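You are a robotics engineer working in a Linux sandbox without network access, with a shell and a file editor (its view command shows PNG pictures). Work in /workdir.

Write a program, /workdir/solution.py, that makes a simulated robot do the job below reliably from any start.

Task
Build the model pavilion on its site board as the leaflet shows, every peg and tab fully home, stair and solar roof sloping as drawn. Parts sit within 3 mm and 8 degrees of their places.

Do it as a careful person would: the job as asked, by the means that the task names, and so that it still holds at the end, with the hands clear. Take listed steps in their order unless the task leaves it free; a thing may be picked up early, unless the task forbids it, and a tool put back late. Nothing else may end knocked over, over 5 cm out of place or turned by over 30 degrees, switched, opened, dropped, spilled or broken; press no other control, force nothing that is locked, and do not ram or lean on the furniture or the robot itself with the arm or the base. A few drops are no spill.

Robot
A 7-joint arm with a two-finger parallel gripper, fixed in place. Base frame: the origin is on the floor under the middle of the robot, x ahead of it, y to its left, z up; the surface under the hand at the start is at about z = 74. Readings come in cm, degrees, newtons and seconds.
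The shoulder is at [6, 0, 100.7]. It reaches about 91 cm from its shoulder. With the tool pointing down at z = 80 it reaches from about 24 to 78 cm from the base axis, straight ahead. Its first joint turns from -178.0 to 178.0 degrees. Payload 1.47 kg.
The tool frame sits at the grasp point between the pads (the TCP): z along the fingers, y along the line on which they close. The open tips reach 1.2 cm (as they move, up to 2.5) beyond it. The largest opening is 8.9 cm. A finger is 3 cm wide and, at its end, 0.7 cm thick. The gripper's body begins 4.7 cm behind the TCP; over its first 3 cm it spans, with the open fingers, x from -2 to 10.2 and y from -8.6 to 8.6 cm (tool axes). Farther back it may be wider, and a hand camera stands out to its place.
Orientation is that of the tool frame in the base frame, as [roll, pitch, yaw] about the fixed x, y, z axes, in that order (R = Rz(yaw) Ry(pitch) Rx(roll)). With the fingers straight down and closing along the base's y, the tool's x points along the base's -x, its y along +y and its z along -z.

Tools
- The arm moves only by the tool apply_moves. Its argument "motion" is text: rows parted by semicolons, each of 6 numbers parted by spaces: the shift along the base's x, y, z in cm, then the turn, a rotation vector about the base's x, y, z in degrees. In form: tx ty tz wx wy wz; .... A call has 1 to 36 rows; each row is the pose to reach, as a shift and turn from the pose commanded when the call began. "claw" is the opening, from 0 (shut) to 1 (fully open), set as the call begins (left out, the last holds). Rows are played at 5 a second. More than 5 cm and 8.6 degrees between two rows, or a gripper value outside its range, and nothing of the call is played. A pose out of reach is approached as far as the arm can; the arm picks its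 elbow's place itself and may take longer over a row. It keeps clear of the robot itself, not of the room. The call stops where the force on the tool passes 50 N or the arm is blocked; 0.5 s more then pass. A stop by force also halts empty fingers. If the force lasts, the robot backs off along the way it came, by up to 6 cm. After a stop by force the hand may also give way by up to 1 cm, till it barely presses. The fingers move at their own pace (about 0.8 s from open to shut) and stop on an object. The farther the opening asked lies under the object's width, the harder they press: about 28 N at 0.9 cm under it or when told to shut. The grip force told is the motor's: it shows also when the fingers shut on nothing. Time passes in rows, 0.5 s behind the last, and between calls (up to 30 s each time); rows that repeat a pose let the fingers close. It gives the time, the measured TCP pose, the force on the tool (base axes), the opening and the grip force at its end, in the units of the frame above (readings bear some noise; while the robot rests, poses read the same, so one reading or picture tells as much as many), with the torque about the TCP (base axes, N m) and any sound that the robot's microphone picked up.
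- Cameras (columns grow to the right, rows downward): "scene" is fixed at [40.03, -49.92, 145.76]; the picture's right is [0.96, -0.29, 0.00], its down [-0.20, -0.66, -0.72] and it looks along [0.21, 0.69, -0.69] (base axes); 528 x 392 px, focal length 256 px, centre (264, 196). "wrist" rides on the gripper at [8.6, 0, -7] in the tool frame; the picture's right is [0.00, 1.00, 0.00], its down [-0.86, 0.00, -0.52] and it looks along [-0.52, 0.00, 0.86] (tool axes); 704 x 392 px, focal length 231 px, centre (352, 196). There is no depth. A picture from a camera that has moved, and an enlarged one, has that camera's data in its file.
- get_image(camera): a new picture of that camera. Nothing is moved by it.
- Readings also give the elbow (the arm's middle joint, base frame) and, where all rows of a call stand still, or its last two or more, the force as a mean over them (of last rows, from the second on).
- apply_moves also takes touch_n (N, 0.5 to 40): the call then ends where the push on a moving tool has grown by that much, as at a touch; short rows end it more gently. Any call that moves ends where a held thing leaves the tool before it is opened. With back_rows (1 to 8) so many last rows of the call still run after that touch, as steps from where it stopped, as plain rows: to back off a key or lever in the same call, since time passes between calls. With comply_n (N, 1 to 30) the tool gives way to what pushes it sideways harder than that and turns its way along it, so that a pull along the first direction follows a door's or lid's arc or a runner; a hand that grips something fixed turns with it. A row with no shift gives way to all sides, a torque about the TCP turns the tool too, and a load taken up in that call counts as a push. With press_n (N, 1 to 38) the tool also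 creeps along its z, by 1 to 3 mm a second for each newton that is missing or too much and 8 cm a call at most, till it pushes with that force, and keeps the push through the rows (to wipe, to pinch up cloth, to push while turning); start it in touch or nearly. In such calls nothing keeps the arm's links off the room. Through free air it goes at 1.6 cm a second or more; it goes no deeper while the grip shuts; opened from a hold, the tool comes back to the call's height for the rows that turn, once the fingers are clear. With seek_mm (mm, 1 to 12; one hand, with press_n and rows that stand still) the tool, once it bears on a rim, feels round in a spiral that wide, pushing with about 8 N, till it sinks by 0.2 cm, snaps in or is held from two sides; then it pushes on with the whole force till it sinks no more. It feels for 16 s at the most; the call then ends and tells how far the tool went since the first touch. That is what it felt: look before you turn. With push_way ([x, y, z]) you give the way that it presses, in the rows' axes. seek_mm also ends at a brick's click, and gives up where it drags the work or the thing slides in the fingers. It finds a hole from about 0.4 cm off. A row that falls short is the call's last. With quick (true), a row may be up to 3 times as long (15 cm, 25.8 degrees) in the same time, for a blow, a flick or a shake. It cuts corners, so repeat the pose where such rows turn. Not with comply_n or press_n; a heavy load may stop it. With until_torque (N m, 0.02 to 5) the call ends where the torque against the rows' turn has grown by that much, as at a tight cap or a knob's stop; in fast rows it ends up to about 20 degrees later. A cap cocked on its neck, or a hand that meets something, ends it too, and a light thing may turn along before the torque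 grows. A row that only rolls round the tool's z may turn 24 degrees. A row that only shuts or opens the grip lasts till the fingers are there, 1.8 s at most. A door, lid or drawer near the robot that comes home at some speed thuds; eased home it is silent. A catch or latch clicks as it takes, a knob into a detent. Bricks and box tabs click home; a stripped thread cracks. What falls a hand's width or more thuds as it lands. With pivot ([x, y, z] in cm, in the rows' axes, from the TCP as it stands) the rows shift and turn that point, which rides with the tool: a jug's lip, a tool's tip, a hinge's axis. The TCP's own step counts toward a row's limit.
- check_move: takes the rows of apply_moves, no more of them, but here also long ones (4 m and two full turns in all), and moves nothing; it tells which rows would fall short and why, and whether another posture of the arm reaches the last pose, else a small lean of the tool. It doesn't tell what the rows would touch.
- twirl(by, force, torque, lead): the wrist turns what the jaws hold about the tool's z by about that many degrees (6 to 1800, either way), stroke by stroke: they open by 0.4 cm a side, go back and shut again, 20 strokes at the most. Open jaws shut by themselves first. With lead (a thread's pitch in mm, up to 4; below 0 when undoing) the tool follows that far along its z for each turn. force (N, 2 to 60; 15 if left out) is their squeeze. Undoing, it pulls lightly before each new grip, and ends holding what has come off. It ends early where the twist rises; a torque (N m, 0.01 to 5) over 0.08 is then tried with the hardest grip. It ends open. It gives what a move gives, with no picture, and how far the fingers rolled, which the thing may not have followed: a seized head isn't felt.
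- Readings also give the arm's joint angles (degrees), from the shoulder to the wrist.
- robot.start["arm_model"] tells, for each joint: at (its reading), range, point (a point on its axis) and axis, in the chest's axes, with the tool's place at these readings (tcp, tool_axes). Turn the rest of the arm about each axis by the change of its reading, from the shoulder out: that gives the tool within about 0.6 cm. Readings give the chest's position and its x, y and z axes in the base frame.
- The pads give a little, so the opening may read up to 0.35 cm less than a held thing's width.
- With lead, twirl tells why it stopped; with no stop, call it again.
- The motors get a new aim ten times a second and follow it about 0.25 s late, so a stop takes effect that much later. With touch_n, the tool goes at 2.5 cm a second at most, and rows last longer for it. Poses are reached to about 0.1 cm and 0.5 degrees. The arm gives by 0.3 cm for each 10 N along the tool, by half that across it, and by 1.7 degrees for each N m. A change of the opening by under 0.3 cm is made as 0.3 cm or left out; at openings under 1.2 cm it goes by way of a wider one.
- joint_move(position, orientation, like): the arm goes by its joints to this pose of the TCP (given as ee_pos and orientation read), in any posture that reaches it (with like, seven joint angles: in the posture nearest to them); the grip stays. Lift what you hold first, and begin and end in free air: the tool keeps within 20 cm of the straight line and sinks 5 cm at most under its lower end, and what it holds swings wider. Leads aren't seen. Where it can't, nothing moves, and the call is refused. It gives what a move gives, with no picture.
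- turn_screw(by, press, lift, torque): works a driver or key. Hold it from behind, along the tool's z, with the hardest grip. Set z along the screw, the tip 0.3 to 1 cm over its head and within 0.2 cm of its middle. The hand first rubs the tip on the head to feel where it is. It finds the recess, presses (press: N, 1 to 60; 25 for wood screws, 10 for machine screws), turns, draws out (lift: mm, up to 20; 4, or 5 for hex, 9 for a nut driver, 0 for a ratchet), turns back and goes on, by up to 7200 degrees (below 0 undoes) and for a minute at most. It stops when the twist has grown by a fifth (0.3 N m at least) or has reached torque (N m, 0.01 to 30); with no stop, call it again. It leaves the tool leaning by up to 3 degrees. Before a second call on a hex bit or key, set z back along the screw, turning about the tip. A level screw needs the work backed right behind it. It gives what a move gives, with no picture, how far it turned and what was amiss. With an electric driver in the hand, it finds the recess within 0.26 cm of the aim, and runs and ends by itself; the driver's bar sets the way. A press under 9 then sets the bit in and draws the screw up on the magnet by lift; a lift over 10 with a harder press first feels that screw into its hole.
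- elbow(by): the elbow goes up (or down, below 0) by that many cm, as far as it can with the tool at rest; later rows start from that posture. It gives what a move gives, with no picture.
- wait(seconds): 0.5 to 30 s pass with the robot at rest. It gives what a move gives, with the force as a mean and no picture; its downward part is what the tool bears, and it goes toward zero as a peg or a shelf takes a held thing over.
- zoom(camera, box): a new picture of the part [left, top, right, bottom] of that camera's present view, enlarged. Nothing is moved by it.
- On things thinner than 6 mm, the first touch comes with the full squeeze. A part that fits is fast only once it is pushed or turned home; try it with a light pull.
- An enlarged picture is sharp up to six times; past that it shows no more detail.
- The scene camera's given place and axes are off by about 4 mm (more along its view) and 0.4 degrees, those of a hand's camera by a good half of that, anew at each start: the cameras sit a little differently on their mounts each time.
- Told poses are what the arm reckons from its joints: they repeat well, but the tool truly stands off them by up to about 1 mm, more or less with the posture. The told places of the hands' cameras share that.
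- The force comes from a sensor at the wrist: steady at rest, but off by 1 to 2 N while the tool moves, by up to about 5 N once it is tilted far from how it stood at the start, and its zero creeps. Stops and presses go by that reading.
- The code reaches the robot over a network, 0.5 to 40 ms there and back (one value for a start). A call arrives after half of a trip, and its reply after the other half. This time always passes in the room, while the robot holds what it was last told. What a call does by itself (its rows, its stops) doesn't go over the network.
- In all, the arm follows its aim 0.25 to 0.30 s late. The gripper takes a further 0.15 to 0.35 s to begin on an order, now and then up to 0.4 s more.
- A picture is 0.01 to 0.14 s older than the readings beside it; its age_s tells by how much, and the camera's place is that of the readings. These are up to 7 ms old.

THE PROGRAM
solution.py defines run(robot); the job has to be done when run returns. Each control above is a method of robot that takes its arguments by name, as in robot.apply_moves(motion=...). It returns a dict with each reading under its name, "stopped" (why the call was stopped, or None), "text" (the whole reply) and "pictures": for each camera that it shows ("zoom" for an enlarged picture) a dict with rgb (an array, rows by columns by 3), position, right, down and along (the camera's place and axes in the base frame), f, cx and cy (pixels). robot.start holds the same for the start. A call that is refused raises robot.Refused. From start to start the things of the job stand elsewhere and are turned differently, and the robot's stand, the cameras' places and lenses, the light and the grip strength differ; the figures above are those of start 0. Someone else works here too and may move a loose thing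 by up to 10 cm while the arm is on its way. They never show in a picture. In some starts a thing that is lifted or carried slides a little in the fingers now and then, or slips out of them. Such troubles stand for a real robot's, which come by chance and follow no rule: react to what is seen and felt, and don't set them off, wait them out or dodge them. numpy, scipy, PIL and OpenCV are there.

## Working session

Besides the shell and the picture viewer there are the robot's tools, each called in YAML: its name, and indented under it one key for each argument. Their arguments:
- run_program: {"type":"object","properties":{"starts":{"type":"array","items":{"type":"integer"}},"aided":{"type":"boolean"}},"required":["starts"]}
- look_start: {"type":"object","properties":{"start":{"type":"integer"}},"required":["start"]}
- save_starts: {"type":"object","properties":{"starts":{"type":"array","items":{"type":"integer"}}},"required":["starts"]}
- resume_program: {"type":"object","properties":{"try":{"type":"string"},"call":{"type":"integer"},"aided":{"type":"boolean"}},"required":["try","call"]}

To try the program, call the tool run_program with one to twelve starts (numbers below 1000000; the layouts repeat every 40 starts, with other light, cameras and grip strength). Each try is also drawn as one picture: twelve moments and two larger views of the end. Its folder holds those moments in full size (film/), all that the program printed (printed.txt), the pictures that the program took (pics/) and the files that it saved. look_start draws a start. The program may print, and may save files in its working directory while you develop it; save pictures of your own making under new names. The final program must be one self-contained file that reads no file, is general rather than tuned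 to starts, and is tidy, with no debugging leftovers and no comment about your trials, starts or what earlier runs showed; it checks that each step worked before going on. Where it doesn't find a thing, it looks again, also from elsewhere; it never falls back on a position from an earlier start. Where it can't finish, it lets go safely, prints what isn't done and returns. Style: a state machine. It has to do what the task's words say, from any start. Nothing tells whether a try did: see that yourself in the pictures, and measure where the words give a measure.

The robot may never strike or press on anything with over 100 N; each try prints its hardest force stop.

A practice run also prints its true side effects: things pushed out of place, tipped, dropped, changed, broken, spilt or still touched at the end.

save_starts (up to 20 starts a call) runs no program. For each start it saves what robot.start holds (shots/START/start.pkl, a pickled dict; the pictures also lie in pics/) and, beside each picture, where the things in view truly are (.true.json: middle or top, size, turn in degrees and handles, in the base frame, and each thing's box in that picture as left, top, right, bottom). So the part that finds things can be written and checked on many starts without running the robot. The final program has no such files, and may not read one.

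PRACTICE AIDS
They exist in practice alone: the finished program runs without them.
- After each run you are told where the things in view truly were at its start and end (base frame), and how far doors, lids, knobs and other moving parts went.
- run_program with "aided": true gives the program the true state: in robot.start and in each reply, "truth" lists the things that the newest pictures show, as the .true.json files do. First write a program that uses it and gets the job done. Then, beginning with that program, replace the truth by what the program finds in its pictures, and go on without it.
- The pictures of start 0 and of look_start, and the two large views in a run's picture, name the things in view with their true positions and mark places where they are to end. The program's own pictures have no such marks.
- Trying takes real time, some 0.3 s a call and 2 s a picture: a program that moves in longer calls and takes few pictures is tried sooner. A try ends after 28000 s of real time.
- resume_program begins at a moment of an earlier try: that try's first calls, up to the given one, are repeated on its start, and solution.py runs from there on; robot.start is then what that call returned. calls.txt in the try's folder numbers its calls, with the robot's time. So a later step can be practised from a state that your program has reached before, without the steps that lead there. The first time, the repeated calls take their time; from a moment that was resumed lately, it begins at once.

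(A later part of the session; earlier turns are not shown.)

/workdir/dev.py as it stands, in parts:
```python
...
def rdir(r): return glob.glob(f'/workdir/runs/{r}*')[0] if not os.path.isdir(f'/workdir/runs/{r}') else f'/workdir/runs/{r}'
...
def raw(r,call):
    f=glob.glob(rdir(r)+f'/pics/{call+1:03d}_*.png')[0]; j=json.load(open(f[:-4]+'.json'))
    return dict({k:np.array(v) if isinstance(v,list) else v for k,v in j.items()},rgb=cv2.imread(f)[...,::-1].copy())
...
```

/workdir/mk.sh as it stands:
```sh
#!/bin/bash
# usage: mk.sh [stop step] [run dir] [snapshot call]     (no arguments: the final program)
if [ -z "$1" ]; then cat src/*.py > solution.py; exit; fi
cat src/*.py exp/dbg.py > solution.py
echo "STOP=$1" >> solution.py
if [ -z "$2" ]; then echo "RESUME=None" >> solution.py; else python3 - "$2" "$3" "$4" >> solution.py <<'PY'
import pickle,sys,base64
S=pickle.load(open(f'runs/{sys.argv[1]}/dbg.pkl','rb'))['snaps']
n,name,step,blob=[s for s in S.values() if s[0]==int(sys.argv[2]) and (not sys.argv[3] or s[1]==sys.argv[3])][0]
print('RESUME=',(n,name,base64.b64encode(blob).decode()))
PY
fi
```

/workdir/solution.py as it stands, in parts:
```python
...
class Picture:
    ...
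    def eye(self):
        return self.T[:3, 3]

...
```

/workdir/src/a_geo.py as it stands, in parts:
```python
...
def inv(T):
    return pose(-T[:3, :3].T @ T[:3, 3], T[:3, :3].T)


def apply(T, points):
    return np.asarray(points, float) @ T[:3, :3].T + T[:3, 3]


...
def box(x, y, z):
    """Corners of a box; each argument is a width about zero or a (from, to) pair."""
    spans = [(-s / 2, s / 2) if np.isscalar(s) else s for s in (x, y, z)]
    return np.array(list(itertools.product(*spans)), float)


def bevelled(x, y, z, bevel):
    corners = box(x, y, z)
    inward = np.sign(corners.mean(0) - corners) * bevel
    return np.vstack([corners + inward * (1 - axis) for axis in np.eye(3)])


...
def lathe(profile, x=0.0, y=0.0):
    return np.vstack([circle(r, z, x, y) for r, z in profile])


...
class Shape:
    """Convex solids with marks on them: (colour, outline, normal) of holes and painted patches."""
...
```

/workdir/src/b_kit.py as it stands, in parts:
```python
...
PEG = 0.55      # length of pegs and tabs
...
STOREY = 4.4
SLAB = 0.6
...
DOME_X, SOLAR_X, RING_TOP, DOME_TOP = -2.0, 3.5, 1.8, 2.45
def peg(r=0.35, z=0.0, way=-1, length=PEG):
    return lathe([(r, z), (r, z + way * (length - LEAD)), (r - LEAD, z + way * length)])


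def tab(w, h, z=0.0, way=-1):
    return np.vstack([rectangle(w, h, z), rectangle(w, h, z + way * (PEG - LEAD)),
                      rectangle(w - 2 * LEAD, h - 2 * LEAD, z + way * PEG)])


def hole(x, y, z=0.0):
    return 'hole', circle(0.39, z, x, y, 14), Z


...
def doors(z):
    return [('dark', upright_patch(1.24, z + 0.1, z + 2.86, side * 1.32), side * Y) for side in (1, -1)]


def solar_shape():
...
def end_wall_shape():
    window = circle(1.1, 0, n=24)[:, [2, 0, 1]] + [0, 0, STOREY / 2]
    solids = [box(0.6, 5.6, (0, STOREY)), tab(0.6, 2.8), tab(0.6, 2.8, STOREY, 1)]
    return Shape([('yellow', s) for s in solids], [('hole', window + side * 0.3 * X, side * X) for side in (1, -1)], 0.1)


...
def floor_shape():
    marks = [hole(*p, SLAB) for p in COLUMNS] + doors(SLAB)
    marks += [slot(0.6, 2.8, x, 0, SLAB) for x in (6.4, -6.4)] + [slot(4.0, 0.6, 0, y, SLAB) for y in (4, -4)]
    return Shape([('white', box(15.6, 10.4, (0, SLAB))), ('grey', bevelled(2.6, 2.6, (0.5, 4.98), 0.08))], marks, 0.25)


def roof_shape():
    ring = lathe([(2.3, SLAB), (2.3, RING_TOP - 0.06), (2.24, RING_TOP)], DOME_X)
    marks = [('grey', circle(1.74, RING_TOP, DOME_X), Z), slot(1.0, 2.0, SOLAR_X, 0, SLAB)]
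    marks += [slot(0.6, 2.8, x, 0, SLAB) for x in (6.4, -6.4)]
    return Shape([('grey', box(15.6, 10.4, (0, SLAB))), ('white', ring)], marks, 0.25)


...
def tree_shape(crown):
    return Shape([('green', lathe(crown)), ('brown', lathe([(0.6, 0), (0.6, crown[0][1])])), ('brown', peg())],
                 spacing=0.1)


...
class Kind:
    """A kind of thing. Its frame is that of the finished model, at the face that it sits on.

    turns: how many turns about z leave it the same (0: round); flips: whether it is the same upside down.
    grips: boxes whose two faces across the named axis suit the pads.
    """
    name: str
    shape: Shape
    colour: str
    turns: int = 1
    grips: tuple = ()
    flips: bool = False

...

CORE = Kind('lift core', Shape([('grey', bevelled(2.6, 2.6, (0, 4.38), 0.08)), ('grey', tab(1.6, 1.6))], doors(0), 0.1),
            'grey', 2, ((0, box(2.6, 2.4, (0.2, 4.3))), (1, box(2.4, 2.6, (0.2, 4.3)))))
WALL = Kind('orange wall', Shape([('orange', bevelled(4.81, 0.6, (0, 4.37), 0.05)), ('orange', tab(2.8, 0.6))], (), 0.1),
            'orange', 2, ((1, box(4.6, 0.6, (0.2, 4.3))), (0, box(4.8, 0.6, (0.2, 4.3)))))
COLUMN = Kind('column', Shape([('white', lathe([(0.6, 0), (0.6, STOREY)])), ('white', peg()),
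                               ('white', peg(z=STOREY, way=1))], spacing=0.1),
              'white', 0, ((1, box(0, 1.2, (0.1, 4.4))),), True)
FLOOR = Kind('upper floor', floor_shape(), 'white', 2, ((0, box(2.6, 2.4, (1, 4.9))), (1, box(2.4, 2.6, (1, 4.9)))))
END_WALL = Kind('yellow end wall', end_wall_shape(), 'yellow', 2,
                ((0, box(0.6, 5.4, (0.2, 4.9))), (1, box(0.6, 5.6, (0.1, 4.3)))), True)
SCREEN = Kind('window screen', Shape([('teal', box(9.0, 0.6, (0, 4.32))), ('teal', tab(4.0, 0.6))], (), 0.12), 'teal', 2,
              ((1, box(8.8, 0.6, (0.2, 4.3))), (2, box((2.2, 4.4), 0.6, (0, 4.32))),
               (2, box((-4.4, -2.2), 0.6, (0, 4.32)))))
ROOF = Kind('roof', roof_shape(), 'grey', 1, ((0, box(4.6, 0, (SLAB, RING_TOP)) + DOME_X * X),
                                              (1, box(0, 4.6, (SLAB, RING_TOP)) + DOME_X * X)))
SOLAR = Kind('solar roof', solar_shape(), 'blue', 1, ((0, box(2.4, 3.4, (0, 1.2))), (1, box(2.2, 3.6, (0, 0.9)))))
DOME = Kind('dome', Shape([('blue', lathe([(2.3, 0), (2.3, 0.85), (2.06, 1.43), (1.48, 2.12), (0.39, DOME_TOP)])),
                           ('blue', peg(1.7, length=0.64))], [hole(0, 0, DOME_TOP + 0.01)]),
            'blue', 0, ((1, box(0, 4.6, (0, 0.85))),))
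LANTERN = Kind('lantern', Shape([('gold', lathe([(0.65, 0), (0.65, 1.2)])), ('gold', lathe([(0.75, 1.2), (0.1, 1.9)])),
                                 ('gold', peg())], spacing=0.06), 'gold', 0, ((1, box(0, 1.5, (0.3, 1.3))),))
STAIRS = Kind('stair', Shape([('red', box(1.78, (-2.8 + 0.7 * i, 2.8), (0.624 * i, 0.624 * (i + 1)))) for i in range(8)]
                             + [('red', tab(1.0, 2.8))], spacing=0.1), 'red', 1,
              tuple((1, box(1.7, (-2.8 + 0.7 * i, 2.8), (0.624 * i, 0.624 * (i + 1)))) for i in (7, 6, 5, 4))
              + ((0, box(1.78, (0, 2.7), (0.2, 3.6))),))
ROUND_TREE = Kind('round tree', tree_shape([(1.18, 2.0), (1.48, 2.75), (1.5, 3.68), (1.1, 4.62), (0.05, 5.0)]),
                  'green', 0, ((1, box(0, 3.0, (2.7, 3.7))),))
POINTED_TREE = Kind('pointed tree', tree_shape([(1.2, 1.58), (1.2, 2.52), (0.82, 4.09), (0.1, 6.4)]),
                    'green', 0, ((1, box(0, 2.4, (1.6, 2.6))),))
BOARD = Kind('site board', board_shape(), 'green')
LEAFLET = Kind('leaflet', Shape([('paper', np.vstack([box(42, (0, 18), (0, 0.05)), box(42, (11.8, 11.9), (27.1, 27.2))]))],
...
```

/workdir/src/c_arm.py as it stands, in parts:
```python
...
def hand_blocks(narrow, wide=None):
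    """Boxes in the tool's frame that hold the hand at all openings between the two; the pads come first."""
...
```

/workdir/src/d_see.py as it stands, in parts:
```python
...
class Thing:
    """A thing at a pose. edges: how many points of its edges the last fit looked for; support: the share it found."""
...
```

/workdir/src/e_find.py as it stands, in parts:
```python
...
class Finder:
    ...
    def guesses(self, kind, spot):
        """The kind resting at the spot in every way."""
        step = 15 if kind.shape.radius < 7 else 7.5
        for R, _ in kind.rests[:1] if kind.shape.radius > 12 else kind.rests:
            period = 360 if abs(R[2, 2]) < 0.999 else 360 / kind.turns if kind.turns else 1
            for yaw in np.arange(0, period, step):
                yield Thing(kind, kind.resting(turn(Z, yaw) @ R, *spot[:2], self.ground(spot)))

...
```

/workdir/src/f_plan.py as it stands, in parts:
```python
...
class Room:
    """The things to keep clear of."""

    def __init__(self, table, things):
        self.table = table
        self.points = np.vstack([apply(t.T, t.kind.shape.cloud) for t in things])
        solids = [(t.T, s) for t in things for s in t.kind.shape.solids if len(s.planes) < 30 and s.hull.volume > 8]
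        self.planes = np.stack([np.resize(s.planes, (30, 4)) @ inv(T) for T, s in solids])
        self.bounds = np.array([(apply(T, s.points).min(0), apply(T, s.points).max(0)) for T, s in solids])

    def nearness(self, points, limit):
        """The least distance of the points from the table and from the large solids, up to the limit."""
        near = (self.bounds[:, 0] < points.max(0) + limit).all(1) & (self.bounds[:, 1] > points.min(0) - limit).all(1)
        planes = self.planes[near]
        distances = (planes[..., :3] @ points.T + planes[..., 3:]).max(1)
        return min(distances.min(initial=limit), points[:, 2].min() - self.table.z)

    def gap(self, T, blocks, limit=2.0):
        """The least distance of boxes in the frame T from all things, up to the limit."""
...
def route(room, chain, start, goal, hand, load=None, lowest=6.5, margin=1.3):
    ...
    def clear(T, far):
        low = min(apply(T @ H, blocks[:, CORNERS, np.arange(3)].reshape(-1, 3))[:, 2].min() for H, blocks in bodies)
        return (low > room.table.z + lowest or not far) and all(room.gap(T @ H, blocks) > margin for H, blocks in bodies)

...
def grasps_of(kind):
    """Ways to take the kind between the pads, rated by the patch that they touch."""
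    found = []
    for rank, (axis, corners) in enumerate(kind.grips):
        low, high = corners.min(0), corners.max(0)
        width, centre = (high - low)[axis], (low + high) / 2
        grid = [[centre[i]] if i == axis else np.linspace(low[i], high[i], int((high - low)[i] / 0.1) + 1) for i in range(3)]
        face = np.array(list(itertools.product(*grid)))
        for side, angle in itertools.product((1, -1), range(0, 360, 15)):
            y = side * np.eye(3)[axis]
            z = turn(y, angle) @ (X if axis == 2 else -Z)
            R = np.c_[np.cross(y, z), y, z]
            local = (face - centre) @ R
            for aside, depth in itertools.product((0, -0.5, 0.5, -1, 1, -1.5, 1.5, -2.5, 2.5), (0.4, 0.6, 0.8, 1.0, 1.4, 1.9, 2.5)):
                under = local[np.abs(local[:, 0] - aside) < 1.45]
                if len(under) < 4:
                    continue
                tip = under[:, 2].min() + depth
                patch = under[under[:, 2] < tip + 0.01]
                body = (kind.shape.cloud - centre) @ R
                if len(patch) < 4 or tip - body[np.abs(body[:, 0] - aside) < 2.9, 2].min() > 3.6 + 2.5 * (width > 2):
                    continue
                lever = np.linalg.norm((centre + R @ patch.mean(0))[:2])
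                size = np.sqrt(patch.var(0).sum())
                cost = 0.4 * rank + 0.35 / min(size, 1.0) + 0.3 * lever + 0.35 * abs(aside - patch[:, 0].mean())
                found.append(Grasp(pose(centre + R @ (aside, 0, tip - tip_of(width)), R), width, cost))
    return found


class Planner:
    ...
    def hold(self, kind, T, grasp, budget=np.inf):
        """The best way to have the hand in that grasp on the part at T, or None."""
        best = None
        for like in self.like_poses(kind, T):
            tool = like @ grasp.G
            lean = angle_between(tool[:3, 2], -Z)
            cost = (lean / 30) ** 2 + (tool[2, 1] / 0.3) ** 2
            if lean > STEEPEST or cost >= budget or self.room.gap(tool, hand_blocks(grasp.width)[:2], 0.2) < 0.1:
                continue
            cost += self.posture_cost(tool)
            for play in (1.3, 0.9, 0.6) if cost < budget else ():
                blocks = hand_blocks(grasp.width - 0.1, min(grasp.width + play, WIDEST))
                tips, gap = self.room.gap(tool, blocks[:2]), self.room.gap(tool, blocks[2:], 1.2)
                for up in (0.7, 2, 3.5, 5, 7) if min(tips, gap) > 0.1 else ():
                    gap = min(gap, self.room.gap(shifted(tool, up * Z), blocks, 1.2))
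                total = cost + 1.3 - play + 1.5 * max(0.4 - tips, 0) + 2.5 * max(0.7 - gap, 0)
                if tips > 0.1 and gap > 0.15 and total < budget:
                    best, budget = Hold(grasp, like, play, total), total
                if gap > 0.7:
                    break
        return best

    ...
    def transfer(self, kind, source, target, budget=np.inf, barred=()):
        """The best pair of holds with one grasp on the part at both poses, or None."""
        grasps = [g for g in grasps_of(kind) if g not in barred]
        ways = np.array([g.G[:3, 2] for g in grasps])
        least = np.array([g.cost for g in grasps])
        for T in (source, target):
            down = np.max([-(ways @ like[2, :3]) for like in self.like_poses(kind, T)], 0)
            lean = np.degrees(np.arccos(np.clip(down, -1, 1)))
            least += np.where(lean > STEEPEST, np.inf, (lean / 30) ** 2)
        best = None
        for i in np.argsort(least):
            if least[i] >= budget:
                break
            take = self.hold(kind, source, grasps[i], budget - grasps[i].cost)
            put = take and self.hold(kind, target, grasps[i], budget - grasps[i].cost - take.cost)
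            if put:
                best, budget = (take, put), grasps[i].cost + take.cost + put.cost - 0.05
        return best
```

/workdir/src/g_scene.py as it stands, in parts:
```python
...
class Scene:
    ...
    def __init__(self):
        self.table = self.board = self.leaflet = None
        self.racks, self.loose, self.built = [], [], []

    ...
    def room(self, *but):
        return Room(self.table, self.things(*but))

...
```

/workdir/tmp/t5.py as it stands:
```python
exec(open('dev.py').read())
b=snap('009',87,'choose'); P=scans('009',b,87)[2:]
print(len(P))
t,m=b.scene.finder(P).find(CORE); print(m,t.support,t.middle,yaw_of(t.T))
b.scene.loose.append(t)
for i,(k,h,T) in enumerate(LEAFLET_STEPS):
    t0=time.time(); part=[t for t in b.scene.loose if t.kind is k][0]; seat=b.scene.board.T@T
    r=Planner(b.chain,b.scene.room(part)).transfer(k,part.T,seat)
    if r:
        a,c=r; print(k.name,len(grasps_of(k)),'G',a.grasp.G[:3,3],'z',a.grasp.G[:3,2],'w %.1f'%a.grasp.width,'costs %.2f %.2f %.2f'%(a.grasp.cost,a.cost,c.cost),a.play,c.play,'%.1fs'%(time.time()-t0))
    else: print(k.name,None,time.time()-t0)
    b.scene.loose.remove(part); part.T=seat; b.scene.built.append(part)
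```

```bash
cd /workdir && ls runs/009_start1/pics | grep png | tr '\n' ' '; echo; grep get_image runs/009_start1/calls.txt | tr '\n' ';'; head -12 runs/009_start1/calls.txt
```

```text
000_scene.png 000_wrist.png 005_wrist.png 006_zoom.png 007_zoom.png 008_zoom.png 009_zoom.png 012_wrist.png 013_zoom.png 014_zoom.png 015_zoom.png 016_zoom.png 020_wrist.png 021_zoom.png 022_zoom.png 023_zoom.png 024_zoom.png 028_wrist.png 029_zoom.png 030_zoom.png 031_zoom.png 032_zoom.png 035_wrist.png 036_zoom.png 037_zoom.png 038_zoom.png 039_zoom.png 043_wrist.png 044_zoom.png 045_zoom.png 046_zoom.png 047_zoom.png 051_wrist.png 052_zoom.png 053_zoom.png 054_zoom.png 055_zoom.png 060_wrist.png 061_zoom.png 062_zoom.png 063_zoom.png 064_zoom.png 068_wrist.png 069_zoom.png 070_zoom.png 071_zoom.png 072_zoom.png 076_wrist.png 077_zoom.png 078_zoom.png 079_zoom.png 080_zoom.png 083_wrist.png 084_zoom.png 085_zoom.png 086_zoom.png 087_zoom.png 091_wrist.png 092_zoom.png 093_zoom.png 094_zoom.png 095_zoom.png 
4 6.0 s get_image;11 9.8 s get_image;18 13.6 s get_image;25 17.9 s get_image;32 20.5 s get_image;39 23.4 s get_image;46 27.8 s get_image;54 35.8 s get_image;61 40.3 s get_image;68 44.7 s get_image;75 49.0 s get_image;82 53.6 s get_image;1 1.5 s apply_moves
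2 5.0 s joint_move
3 5.9 s apply_moves
4 6.0 s get_image
5 6.0 s zoom
6 6.0 s zoom
7 6.1 s zoom
8 6.1 s zoom
9 8.8 s joint_move
10 9.8 s apply_moves
11 9.8 s get_image
12 9.8 s zoom
```

```bash
cd /workdir && python3 - <<'EOF'
s=open('dev.py').read()
s=s.replace("""    f=glob.glob(rdir(r)+f'/pics/{call+1:03d}_*.png')[0]; j=""","""    C=[int(l.split()[0]) for l in open(rdir(r)+'/calls.txt') if l.split()[3] in('get_image','zoom')]
    F=sorted([f for f in glob.glob(rdir(r)+'/pics/*.png') if '/000_' not in f],key=lambda f:int(os.path.basename(f).split('_')[0]))
    f=F[C.index(call)-len(C)]; j=""")
open('dev.py','w').write(s)
EOF
python3 tmp/t5.py
```

```text
10
1.690291079646763 0.9378299442593423 [57.714 -8.005 76.442] 133.5734670854822
lift core 6048 G [0.    0.    4.302] z [ 0.  0. -1.] w 2.6 costs 0.35 0.09 0.22 1.3 1.3 0.5s
orange wall 5862 G [1.    0.    4.287] z [ 0.  0. -1.] w 0.6 costs 0.65 0.05 0.01 1.3 1.3 1.0s
orange wall 5862 G [0.    0.    6.387] z [ 0.  0. -1.] w 0.6 costs 0.42 0.07 0.50 1.3 1.3 0.9s
column 2518 G [0.    0.    0.075] z [-0.  0.  1.] w 1.2 costs 0.47 0.00 0.48 1.3 1.3 1.7s
column 2518 G [0.    0.    0.075] z [-0.  0.  1.] w 1.2 costs 0.47 0.00 0.09 1.3 1.3 0.4s
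column 2518 G [-0.061  0.     4.41 ] z [ 0.259  0.    -0.966] w 1.2 costs 0.56 0.25 0.25 1.3 1.3 3.4s
column 2518 G [0.    0.    0.075] z [-0.  0.  1.] w 1.2 costs 0.47 0.03 0.00 1.3 1.3 0.1s
upper floor 5026 G [0.    0.    4.902] z [ 0.  0. -1.] w 2.6 costs 0.35 0.23 0.22 1.3 1.3 0.5s
yellow end wall 5870 G [0.    0.    4.888] z [ 0.  0. -1.] w 0.6 costs 0.35 0.05 0.58 1.3 1.3 1.2s
yellow end wall 5870 G [0.    0.    4.888] z [ 0.  0. -1.] w 0.6 costs 0.35 0.07 0.23 1.3 1.3 0.3s
window screen 7024 G [0.    0.    6.387] z [ 0.  0. -1.] w 0.6 costs 0.41 0.06 0.34 1.3 1.3 1.2s
window screen 7024 G [0.    0.    6.387] z [ 0.  0. -1.] w 0.6 costs 0.41 0.04 0.32 1.3 1.3 0.6s
roof 3422 G [-2.     0.     2.761] z [ 0.  0. -1.] w 4.6 costs 1.54 0.25 0.22 1.3 1.3 0.2s
dome 2184 G [0.    0.    2.611] z [ 0.  0. -1.] w 4.6 costs 1.93 0.01 0.25 1.3 1.3 2.5s
solar roof 5488 G [0.    0.    2.947] z [ 0.  0. -1.] w 3.6 costs 0.92 1.37 0.00 1.3 1.3 2.3s
lantern 2276 G [0.    0.    2.825] z [ 0.  0. -1.] w 1.5 costs 1.11 0.01 0.04 1.3 1.3 0.4s
stair 10657 G [1.    2.45  6.486] z [ 0.  0. -1.] w 0.7 costs 1.82 0.46 0.25 1.3 1.3 2.2s
pointed tree 2254 G [0.    0.    3.206] z [ 0.  0. -1.] w 2.4 costs 1.11 0.00 0.00 1.3 1.3 0.2s
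round tree 2292 G [-0.508  0.     5.097] z [ 0.259  0.    -0.966] w 3.0 costs 1.11 0.24 0.54 1.3 1.3 7.1s
round tree 2292 G [-0.5    0.     3.681] z [ 0.  0. -1.] w 3.0 costs 1.28 0.00 0.25 1.3 1.3 2.7s
```

```bash
cd /workdir && python3 - <<'EOF'
s=open('src/f_plan.py').read()
s=s.replace('''    def __init__(self, table, things):
        self.table = table
''','''    def __init__(self, ground, things):
        self.ground = ground
''')
s=s.replace('''        self.planes = np.stack([np.resize(s.planes, (30, 4)) @ inv(T) for T, s in solids])
        self.bounds = np.array([(apply(T, s.points).min(0), apply(T, s.points).max(0)) for T, s in solids])
''','''        self.planes = np.reshape([np.resize(s.planes, (30, 4)) @ inv(T) for T, s in solids], (-1, 30, 4))
        self.bounds = np.reshape([(apply(T, s.points).min(0), apply(T, s.points).max(0)) for T, s in solids], (-1, 2, 3))
''')
s=s.replace("self.table.z","self.ground").replace("room.table.z","room.ground")
s=s.replace('''                body = (kind.shape.cloud - centre) @ R
                if len(patch) < 4 or tip - body[np.abs(body[:, 0] - aside) < 2.9, 2].min() > 3.6 + 2.5 * (width > 2):
                    continue
''','''                if len(patch) < 4 or depth > np.ptp(patch[:, 2]) + 0.6:
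                    continue
''')
s=s.replace('''                cost = 0.4 * rank + 0.35 / min(size, 1.0) + 0.3 * lever + 0.35 * abs(aside - patch[:, 0].mean())
''','''                cost = (bias + 0.3 / min(size, 1.0) + 0.4 / min(np.ptp(patch[:, 2]) + 0.1, 1.9) + 0.3 * lever
                        + 0.35 * abs(aside - patch[:, 0].mean()))
''')
s=s.replace("for rank, (axis, corners) in enumerate(kind.grips):","for axis, corners, bias in kind.grips:")
s=s.replace("(0.4, 0.6, 0.8, 1.0, 1.4, 1.9, 2.5)","(0.35, 0.5, 0.75, 1.0, 1.4, 1.9, 2.5)")
s=s.replace('''            take = self.hold(kind, source''','''            if itself.gap(grasps[i].G, hand_blocks(grasps[i].width + 0.4, grasps[i].width + 1.3), 0.2) < 0.09:
                continue
            take = self.hold(kind, source''')
s=s.replace('''        best = None
        for i in np.argsort(least):''','''        best, itself = None, Room(-np.inf, [Thing(kind, np.eye(4))])
        for i in np.argsort(least):''')
open('src/f_plan.py','w').write(s)
s=open('src/g_scene.py').read()
s=s.replace("Room(self.table, ","Room(self.table.z, ")
open('src/g_scene.py','w').write(s)
s=open('src/b_kit.py').read()
i=s.index("CORE = Kind("); j=s.index("BOARD = Kind(")
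s=s[:i]+'''CORE = Kind('lift core', Shape([('grey', bevelled(2.6, 2.6, (0, 4.38), 0.08)), ('grey', tab(1.6, 1.6))], doors(0), 0.1),
            'grey', 2, [(0, box(2.6, 2.4, (0.2, 4.3)), 0), (1, box(2.4, 2.6, (0.2, 4.3)), 0)])
WALL = Kind('orange wall', Shape([('orange', bevelled(4.81, 0.6, (0, 4.37), 0.05)), ('orange', tab(2.8, 0.6))], (), 0.1),
            'orange', 2, [(1, box(4.6, 0.6, (0.1, 4.3)), 0), (0, box(4.8, 0.5, (0.1, 4.3)), 0.4)])
COLUMN = Kind('column', Shape([('white', lathe([(0.6, 0), (0.6, STOREY)])), ('white', peg()),
                               ('white', peg(z=STOREY, way=1))], spacing=0.1),
              'white', 0, [(1, box(0, 1.2, (0, STOREY)), 0)], True)
FLOOR = Kind('upper floor', floor_shape(), 'white', 2, [(0, box(2.6, 2.4, (1, 4.9)), 0), (1, box(2.4, 2.6, (1, 4.9)), 0)])
END_WALL = Kind('yellow end wall', end_wall_shape(), 'yellow', 2,
                [(0, box(0.6, 5.4, (0, STOREY)), 0), (1, box(0.6, 5.6, (0, STOREY)), 0.4)], True)
SCREEN = Kind('window screen', Shape([('teal', box(9.0, 0.6, (0, 4.32))), ('teal', tab(4.0, 0.6))], (), 0.12), 'teal', 2,
              [(1, box(8.8, 0.6, (0.2, 4.3)), 0), (2, box(3.7, 0.6, (-PEG, 4.32)), 0.4)]
              + [(2, box(end, 0.6, (0, 4.32)), 0.4) for end in ((3.6, 4.5), (-4.5, -3.6))])
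ROOF = Kind('roof', roof_shape(), 'grey', 1, [(0, box(4.6, 0, (SLAB, RING_TOP)) + DOME_X * X, 0),
                                              (1, box(0, 4.6, (SLAB, RING_TOP)) + DOME_X * X, 0.4)])
SOLAR = Kind('solar roof', solar_shape(), 'blue', 1, [(0, box(2.4, 3.4, (0, 1.2)), 0), (1, box(2.2, 3.6, (0, 0.9)), 0.2)])
DOME = Kind('dome', Shape([('blue', lathe([(2.3, 0), (2.3, 0.85), (2.06, 1.43), (1.48, 2.12), (0.39, DOME_TOP)])),
                           ('blue', peg(1.7, length=0.64))], [hole(0, 0, DOME_TOP + 0.01)]),
            'blue', 0, [(1, box(0, 4.6, (0, 0.85)), 0)])
LANTERN = Kind('lantern', Shape([('gold', lathe([(0.65, 0), (0.65, 1.2)])), ('gold', lathe([(0.75, 1.2), (0.1, 1.9)])),
                                 ('gold', peg())], spacing=0.06), 'gold', 0, [(1, box(0, 1.5, (0.3, 1.3)), 0)])
TREADS = [box(1.78, (-2.8 + 0.7 * i, 2.8), (0.624 * i, 0.624 * (i + 1))) for i in range(8)]
STAIRS = Kind('stair', Shape([('red', s) for s in TREADS + [tab(1.0, 2.8)]], spacing=0.1), 'red', 1,
              [(1, TREADS[i], 0.15 * abs(i - 5)) for i in (4, 5, 6, 7)] + [(0, box(1.78, (0.7, 2.7), (0.2, 3.7)), 0.2)])
ROUND_TREE = Kind('round tree', tree_shape([(1.18, 2.0), (1.48, 2.75), (1.5, 3.68), (1.1, 4.62), (0.05, 5.0)]),
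                  'green', 0, [(1, box(0, 3.0, (2.6, 3.7)), 0)])
POINTED_TREE = Kind('pointed tree', tree_shape([(1.2, 1.58), (1.2, 2.52), (0.82, 4.09), (0.1, 6.4)]),
                    'green', 0, [(1, box(0, 2.4, (1.5, 2.6)), 0)])
'''+s[j:]
s=s.replace("    grips: boxes whose two faces across the named axis suit the pads.","    grips: an axis, a box whose two faces across that axis suit the pads, and how much less that grip is liked.")
open('src/b_kit.py','w').write(s)
EOF
python3 tmp/t5.py; ./mk.sh 19 009_start1 87 take_stock; python3 - <<'EOF'
s=open('/workdir/exp/dbg.py').read()
print('ok')
EOF
./mk.sh 19
```

```text
10
1.690291079646763 0.9378299442593423 [57.714 -8.005 76.442] 133.5734670854822
lift core 6048 G [0.    0.    4.302] z [ 0.  0. -1.] w 2.6 costs 0.51 0.05 0.00 1.3 1.3 0.4s
orange wall 5468 G [1.    0.    4.287] z [ 0.  0. -1.] w 0.6 costs 0.81 0.05 0.01 1.3 1.3 0.7s
orange wall 5468 G [1.    0.    4.287] z [ 0.  0. -1.] w 0.6 costs 0.81 0.07 0.31 1.3 1.3 0.7s
column 2076 G [ 0.     0.    -0.025] z [-0.  0.  1.] w 1.2 costs 0.61 0.00 0.48 1.3 1.3 1.6s
column 2076 G [ 0.     0.    -0.025] z [-0.  0.  1.] w 1.2 costs 0.61 0.00 0.09 1.3 1.3 0.3s
column 2076 G [-0.074  0.     4.406] z [ 0.259  0.    -0.966] w 1.2 costs 0.70 0.25 0.25 1.3 1.3 3.0s
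column 2076 G [ 0.     0.    -0.025] z [-0.  0.  1.] w 1.2 costs 0.61 0.03 0.00 1.3 1.3 0.1s
upper floor 6048 G [0.    0.    4.902] z [ 0.  0. -1.] w 2.6 costs 0.51 0.00 0.00 1.3 1.3 0.4s
yellow end wall 5524 G [0.    0.    4.988] z [ 0.  0. -1.] w 0.6 costs 0.51 0.05 0.57 1.3 1.3 0.9s
yellow end wall 5524 G [0.    0.    4.988] z [ 0.  0. -1.] w 0.6 costs 0.51 0.07 0.23 1.3 1.3 0.2s
window screen 8732 G [0.    0.    4.287] z [ 0.  0. -1.] w 0.6 costs 0.51 0.06 0.71 1.3 0.9 1.5s
window screen 8732 G [0.    0.    4.287] z [ 0.  0. -1.] w 0.6 costs 0.51 0.04 0.70 1.3 0.9 1.0s
roof 2528 G [-2.     0.     3.161] z [ 0.  0. -1.] w 4.6 costs 1.91 0.13 0.22 1.3 1.3 0.2s
dome 1132 G [0.    0.    2.461] z [ 0.  0. -1.] w 4.6 costs 1.71 0.01 0.52 1.3 1.3 1.6s
solar roof 4912 G [0.    0.    2.847] z [ 0.  0. -1.] w 3.6 costs 1.30 1.37 0.01 1.3 1.3 2.3s
lantern 1220 G [0.    0.    2.825] z [ 0.  0. -1.] w 1.5 costs 1.31 0.01 0.04 1.3 1.3 0.3s
stair 10408 G [1.624 1.75  5.631] z [-0.259  0.    -0.966] w 2.1 costs 2.18 0.56 0.43 1.3 1.3 2.7s
pointed tree 1220 G [0.    0.    3.706] z [ 0.  0. -1.] w 2.4 costs 1.20 0.00 0.00 1.3 1.3 0.2s
round tree 1220 G [-0.417  0.     4.708] z [ 0.259  0.    -0.966] w 3.0 costs 1.21 0.24 0.56 1.3 1.3 3.4s
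round tree 1220 G [0.5   0.    4.781] z [ 0.  0. -1.] w 3.0 costs 1.38 0.00 0.25 1.3 1.3 1.2s
ok
```

run_program:
  starts: [1]

```text
start 1: the program ran to its end; ended at 105 s after 105 calls; force stops 0; side effects: pv core is still touched; picture: runs/010_start1/film.png
truly, at the start (base frame, cm): model site board middle [38.5, 2.3, 74.9], turned -3.0 degrees; grey lift core middle [57.6, -8.0, 76.5], turned -46.0 degrees; white column middle [27.5, 36.0, 77.2], turned -90.0 degrees; white column middle [27.5, 31.0, 77.2], turned -90.0 degrees; white column middle [27.5, 26.0, 77.2], turned -90.0 degrees; white column middle [27.5, 21.0, 77.2], turned -90.0 degrees; orange wall middle [33.0, 35.0, 76.9], turned -90.0 degrees; yellow end wall middle [33.3, -21.5, 77.2], turned -91.0 degrees; teal window screen middle [27.5, -25.0, 76.9], turned -91.0 degrees; round tree middle [32.8, 51.6, 76.8], turned -72.0 degrees; orange wall middle [33.0, 27.8, 76.9], turned -90.0 degrees; yellow end wall middle [33.2, -26.0, 77.2], turned -91.0 degrees; teal window screen middle [23.5, -24.9, 76.9], turned -91.0 degrees; round tree middle [33.3, 44.9, 76.8], turned -82.0 degrees; pointed tree middle [48.7, 20.4, 77.5], turned -106.0 degrees; red stair middle [45.7, -38.8, 76.8], turned -160.0 degrees
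truly, at the end (base frame, cm): model site board middle [38.5, 2.3, 74.9], turned -3.0 degrees; grey lift core middle [36.1, 3.9, 78.2], turned -3.0 degrees; white column middle [27.5, 36.0, 77.2], turned -90.0 degrees; white column middle [27.5, 31.0, 77.2], turned -90.0 degrees; white column middle [27.5, 26.0, 77.2], turned -90.0 degrees; white column middle [27.5, 21.0, 77.2], turned -90.0 degrees; orange wall middle [33.0, 35.0, 76.9], turned -90.0 degrees; yellow end wall middle [33.3, -21.5, 77.2], turned -91.0 degrees; teal window screen middle [27.5, -25.0, 76.9], turned -91.0 degrees; round tree middle [32.8, 51.6, 76.8], turned -72.0 degrees; orange wall middle [33.0, 27.8, 76.9], turned -90.0 degrees; yellow end wall middle [33.2, -26.0, 77.2], turned -91.0 degrees; teal window screen middle [23.5, -24.9, 76.9], turned -91.0 degrees; round tree middle [33.3, 44.9, 76.8], turned -82.0 degrees; pointed tree middle [48.7, 20.4, 77.5], turned -106.0 degrees; white upper floor middle [56.2, 32.7, 76.5], turned 41.0 degrees
not done: stuck
steps 0 real 111 s {}
```

```bash
cd /workdir && ls && wc -l src/* && cut -c1-230 runs/010_start1/log.txt | tail -80
```

```text
dev.py
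exp
mk.sh
mont.py
old
pics
runs
shots
solution.py
src
start0
tmp
   20 src/0_head.py
  206 src/a_geo.py
  185 src/b_kit.py
  139 src/c_arm.py
  293 src/d_see.py
  199 src/e_find.py
  205 src/f_plan.py
   89 src/g_scene.py
  253 src/h_build.py
 1589 total
[survey] step 0 call 0 t=0 real=0
   #1 apply_moves n=2 last=[0.00 0.00 6.74 0.00 0.00 0.00] {'claw': 0.0} -> p=[45.89, 5.86, 112.01] o=[179.9, 0.1, 179.8] F=[0.1, -0.3, -0.4] w=0.0 g=22.7 q3=-56.8 q7=-143.0 
   #2 joint_move n=1 last=[] {} -> p=[55.91, 7.33, 110.66] o=[-179.9, -28.2, 8.3] F=[0.1, -0.2, -0.3] w=0.0 g=23.0 q3=-0.6 q7=0.1 
   #3 apply_moves n=2 last=[-0.07 -0.02 0.04 -0.12 0.19 0.02] {} -> p=[55.75, 7.27, 110.71] o=[-180.0, -27.8, 8.4] F=[0.0, -0.1, -0.7] w=0.0 g=22.7 q3=-0.6 q7=0.1 
  find site board: 1.16 [38.64  2.3  74.92] yaw -3 tilt 0 sup 0.96 0.2s
   #9 joint_move n=1 last=[] {} -> p=[48.81, -26.54, 110.7] o=[-179.8, -27.9, -31.6] F=[0.2, -0.2, -0.2] w=0.0 g=23.0 q3=-1.4 q7=-0.1 
   #10 apply_moves n=2 last=[0.07 0.10 0.00 -0.20 0.01 -0.12] {} -> p=[48.94, -26.32, 110.72] o=[-180.0, -27.9, -31.9] F=[-0.3, -0.3, -0.2] w=0.0 g=22.2 q3=-1.0 q7=1.0 
  find site board: 1.57 [38.58  2.27 74.89] yaw -3 tilt 0 sup 0.94 0.4s
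   #16 joint_move n=1 last=[] {} -> p=[56.27, 3.33, 110.7] o=[180.0, -28.0, 3.8] F=[0.4, 0.0, 0.0] w=0.0 g=22.7 q3=0.2 q7=0.0 
   #17 apply_moves n=2 last=[-0.02 0.16 0.00 0.00 -0.00 0.20] {} -> p=[56.18, 3.63, 110.69] o=[180.0, -28.0, 4.3] F=[0.6, -0.3, 0.0] w=0.0 g=23.3 q3=0.3 q7=-0.2 
   #23 joint_move n=1 last=[] {} -> p=[43.43, 33.59, 110.73] o=[-179.9, -28.0, 41.9] F=[0.1, 0.0, -0.5] w=0.0 g=23.1 q3=1.6 q7=-0.5 
   #24 apply_moves n=2 last=[0.01 0.09 -0.03 -0.07 -0.06 0.05] {} -> p=[43.47, 33.7, 110.64] o=[-179.9, -28.0, 41.9] F=[0.1, -0.1, -0.1] w=0.0 g=23.0 q3=1.7 q7=-0.4 
   #30 joint_move n=1 last=[] {} -> p=[25.0, 26.21, 110.74] o=[-180.0, -28.4, 54.0] F=[0.2, 0.3, 0.0] w=0.0 g=22.8 q3=0.9 q7=-0.8 
   #31 apply_moves n=2 last=[0.04 -0.04 -0.04 -0.32 0.24 0.00] {} -> p=[25.08, 26.12, 110.73] o=[180.0, -27.8, 54.0] F=[0.1, 0.3, -0.1] w=0.0 g=22.5 q3=0.7 q7=-1.0 
   #37 joint_move n=1 last=[] {} -> p=[36.28, 2.06, 110.72] o=[179.9, -28.0, 4.1] F=[-0.4, 0.1, 0.2] w=0.0 g=23.2 q3=0.0 q7=-0.1 
   #38 apply_moves n=2 last=[0.02 0.03 -0.02 0.09 0.01 -0.05] {} -> p=[36.32, 2.06, 110.71] o=[180.0, -28.0, 4.0] F=[-0.2, 0.4, 0.2] w=0.0 g=22.8 q3=-0.1 q7=-0.2 
   #45 joint_move n=1 last=[] {} -> p=[47.78, -28.11, 110.68] o=[180.0, -27.9, -34.2] F=[-0.1, 0.1, -0.7] w=0.0 g=22.5 q3=1.0 q7=0.1 
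   #46 apply_moves n=2 last=[-0.03 -0.08 0.02 -0.06 -0.08 0.20] {} -> p=[47.73, -28.26, 110.71] o=[-180.0, -27.9, -33.7] F=[0.3, -0.1, 0.0] w=0.0 g=22.5 q3=0.6 q7=-0.9 
  fit[survey] #51 site board: d=[0.06 0.13 0.02] r=[ 0.   -0.05 -0.19] sup=0.90 n=3002 at [36.2   4.01 75.8 ] tilt 0.2
[calibrate] step 0 call 51 t=28 real=32
   #52 apply_moves n=20 last=[-9.96 27.63 -20.02 22.95 8.47 -71.07] {} -> p=[37.69, -0.66, 90.68] o=[-179.8, -5.4, -106.0] F=[0.3, 0.2, 0.0] w=0.0 g=23.3 q3=34.9 q7=95.0 
   #53 elbow n=1 last=[] {'by': 20} -> p=[37.75, -0.57, 90.71] o=[-179.9, -5.4, -105.9] F=[0.1, -0.1, -0.3] w=0.0 g=22.2 q3=27.3 q7=99.3 
   #54 apply_moves n=2 last=[0.02 -0.06 -1.13 0.41 -0.01 0.11] {} -> p=[37.76, -0.68, 89.6] o=[179.7, -4.8, -105.8] F=[0.2, 0.1, 0.0] w=0.0 g=22.8 q3=27.3 q7=98.9 
   #60 apply_moves n=14 last=[5.31 -1.49 -1.02 13.07 2.98 59.75] {} -> p=[43.1, -2.17, 88.54] o=[-179.7, 8.1, -45.8] F=[0.1, -0.2, -0.1] w=0.0 g=22.9 q3=14.4 q7=33.8 
   #61 apply_moves n=2 last=[-0.03 0.00 -0.04 -0.28 0.14 0.06] {} -> p=[43.07, -2.19, 88.54] o=[179.8, 8.0, -46.0] F=[0.0, -0.2, 0.1] w=0.0 g=23.3 q3=14.6 q7=34.4 
   #67 apply_moves n=15 last=[-6.50 4.43 1.23 -11.95 -31.89 48.81] {} -> p=[36.58, 2.3, 89.74] o=[179.8, -25.1, 4.8] F=[0.1, 0.2, -0.3] w=0.0 g=22.5 q3=8.6 q7=-8.3 
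   #68 apply_moves n=2 last=[-0.01 -0.06 0.03 0.17 0.11 -0.50] {} -> p=[36.52, 2.19, 89.72] o=[179.8, -25.0, 4.2] F=[0.1, 0.1, 0.0] w=0.0 g=22.2 q3=8.8 q7=-7.9 
   #74 apply_moves n=15 last=[5.84 5.37 -1.05 -16.43 29.82 48.62] {} -> p=[42.4, 7.57, 88.7] o=[-179.7, 7.7, 54.2] F=[-0.4, -0.4, -0.4] w=0.0 g=22.3 q3=10.4 q7=-37.8 
   #75 apply_moves n=2 last=[-0.04 -0.01 -0.20 -0.42 -0.07 0.06] {} -> p=[42.39, 7.58, 88.51] o=[179.7, 8.2, 54.0] F=[0.3, 0.1, -0.2] w=0.0 g=22.5 q3=10.7 q7=-36.8 
   #81 apply_moves n=14 last=[-5.05 -2.32 1.07 13.78 -1.11 59.93] {} -> p=[37.24, 5.24, 89.6] o=[-179.8, -4.8, 114.2] F=[0.2, 0.2, -0.5] w=0.0 g=22.8 q3=-4.0 q7=-109.2 
   #82 apply_moves n=2 last=[0.10 0.02 -0.02 0.26 -0.10 -0.00] {} -> p=[37.38, 5.28, 89.57] o=[179.9, -5.0, 114.2] F=[0.0, -0.1, -0.3] w=0.0 g=22.9 q3=-4.2 q7=-109.6 
  mount [ 0.16 -0.02  0.09] [-0.06 -0.09  0.22] board [36.14  3.92 75.78] -2.87986203207085
[take_stock] step 0 call 87 t=54 real=58
  find rack of walls and columns: 1.57 [33.13 28.54 76.99] yaw -90 tilt 0 sup 0.93 2.4s
  find rack of screens and end walls: 1.16 [ 29.77 -29.5   76.94] yaw -91 tilt 0 sup 0.88 4.2s
  find upper floor: 1.50 [56.38 32.75 76.48] yaw 41 tilt 0 sup 0.93 2.3s
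  find roof: 1.71 [ 52.92 -23.    74.84] yaw -54 tilt 0 sup 0.96 2.3s
  find dome: 1.79 [ 58.06 -39.92  75.51] yaw 2 tilt 2 sup 0.95 0.6s
  find stair: 1.39 [ 45.82 -38.83  76.69] yaw -160 tilt 0 sup 0.96 1.8s
  find round tree: 1.74 [33.47 45.03 76.73] yaw -2 tilt 0 sup 0.92 1.3s
  find round tree: 1.74 [32.94 51.73 76.74] yaw 0 tilt 0 sup 0.92 1.3s
  find pointed tree: 1.64 [48.87 20.43 77.48] yaw 5 tilt 0 sup 0.91 0.5s
  find solar roof: 1.20 [ 50.36 -49.53  75.03] yaw 160 tilt 0 sup 0.93 2.3s
  find lift core: 1.71 [57.73 -8.02 76.45] yaw 134 tilt 0 sup 0.95 2.2s
  find lantern: 1.60 [ 40.74 -23.5   75.19] yaw 0 tilt 0 sup 0.94 1.6s
[choose] step 0 call 87 t=54 real=82
  grasp lift core G [0.  0.  4.3] z [ 0.  0. -1.] w 2.6 costs 0.51 0.05 0.00 play 1.3 1.3
[approach] step 0 call 87 t=54 real=83
   #88 apply_moves n=26 last=[20.35 -13.30 -4.07 -3.86 6.09 -160.08] {'claw': 0.4391891891891892} -> p=[57.73, -8.06, 85.46] o=[-179.8, -0.1, -46.2] F=[0.0, 0.1, 0.0] w=3.88 g=0.0 q3=-9.3 q7=34.6 
   #89 apply_moves n=2 last=[-0.00 0.04 -0.13 0.02 0.23 0.18] {} -> p=[57.77, -7.99, 85.36] o=[-179.9, 0.3, -45.6] F=[0.2, -0.1, -0.4] w=3.88 g=0.0 q3=-9.1 q7=33.9 
  fit[approach] #91 lift core: d=[-0.05 -0.04  0.02] r=[ 0.17  0.14 -0.05] sup=0.99 n=270 at [57.68 -8.06 74.55] tilt 0.3
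[pick] step 0 call 91 t=88 real=98
   #92 apply_moves n=2 last=[-0.08 -0.09 -1.50 -0.03 0.02 -0.48] {} -> p=[57.65, -8.08, 83.78] o=[-179.9, 0.3, -46.1] F=[-0.2, 0.0, -0.2] w=3.88 g=0.1 q3=-9.0 q7=34.0 
   #93 apply_moves n=10 last=[0.04 0.00 -4.92 -0.03 0.02 0.02] {'touch_n': 4} -> p=[57.72, -8.14, 78.9] o=[-179.9, 0.3, -46.1] F=[0.3, 0.1, -0.3] w=3.88 g=0.1 q3=-8.3 q7=33.0 
   #94 apply_moves n=1 last=[-0.03 0.06 -0.04 -0.03 0.02 0.02] {} -> p=[57.64, -8.09, 78.92] o=[-179.9, 0.3, -46.1] F=[0.1, 0.3, -0.3] w=3.88 g=0.1 q3=-8.4 q7=33.0 
   #95 apply_moves n=1 last=[0.00 0.00 0.00 0.00 0.00 0.00] {'claw': 0.0} -> p=[57.69, -8.03, 78.96] o=[179.6, 0.1, -46.1] F=[0.1, -0.2, 0.0] w=2.6 g=27.8 q3=-8.6 q7=33.7 
   #96 apply_moves n=6 last=[0.00 0.00 2.00 0.00 0.00 0.00] {} -> p=[57.71, -7.99, 80.91] o=[179.6, 0.1, -46.1] F=[-0.1, 0.1, -0.2] w=2.6 g=27.7 q3=-8.9 q7=34.1 
  fit[measure_held] #98 lift core: d=[-0.07  0.02 -0.02] r=[-0.01 -0.22 -0.06] sup=0.98 n=126 at [57.75 -8.   76.49] tilt 0.5
[carry] step 0 call 98 t=95 real=103
   #99 apply_moves n=17 last=[-21.54 11.93 1.61 -0.25 -0.50 43.14] {} -> p=[36.1, 3.9, 82.49] o=[179.9, -0.4, -3.0] F=[0.2, -0.3, -0.4] w=2.6 g=28.3 q3=-2.1 q7=11.4 
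   #100 apply_moves n=3 last=[0.07 0.04 -0.97 -0.32 -0.03 0.04] {'touch_n': 5} -> p=[36.22, 3.89, 81.54] o=[179.3, -0.5, -3.1] F=[-0.1, 0.3, -0.7] w=2.6 g=28.4 q3=-1.5 q7=12.6 
[align] step 0 call 100 t=101 real=107
  fit[measure_held] #102 lift core: d=[-0.   -0.01  0.01] r=[0.03 0.01 0.07] sup=0.98 n=127 at [36.3   3.87 77.15] tilt 0.3
  fit[align] #102 site board: d=[-0.02 -0.03  0.01] r=[-0.07 -0.01 -0.06] sup=0.99 n=746 at [36.13  3.89 75.78] tilt 0.1
[insert] step 0 call 102 t=101 real=108
   #103 apply_moves n=3 last=[-0.07 0.02 -0.51 0.18 0.04 0.15] {} -> p=[36.17, 3.98, 81.05] o=[180.0, -0.3, -3.1] F=[0.3, 0.2, -0.3] w=2.6 g=27.7 q3=-2.1 q7=11.5 
   #104 apply_moves n=1 last=[-0.02 -0.07 -0.02 -0.53 -0.12 0.14] {} -> p=[36.11, 3.87, 81.05] o=[179.3, -0.5, -2.6] F=[0.3, 0.1, -0.3] w=2.6 g=27.7 q3=-1.6 q7=12.1 
   #105 apply_moves n=14 last=[0.04 0.04 -1.37 0.18 0.04 -0.35] {'touch_n': 5} -> p=[36.1, 3.89, 80.7] o=[179.3, -0.4, -2.8] F=[0.2, 0.4, 0.0] w=2.6 g=27.7 q3=-1.6 q7=12.2 STOP stopped in row 6: the force on the tool changed by as
```

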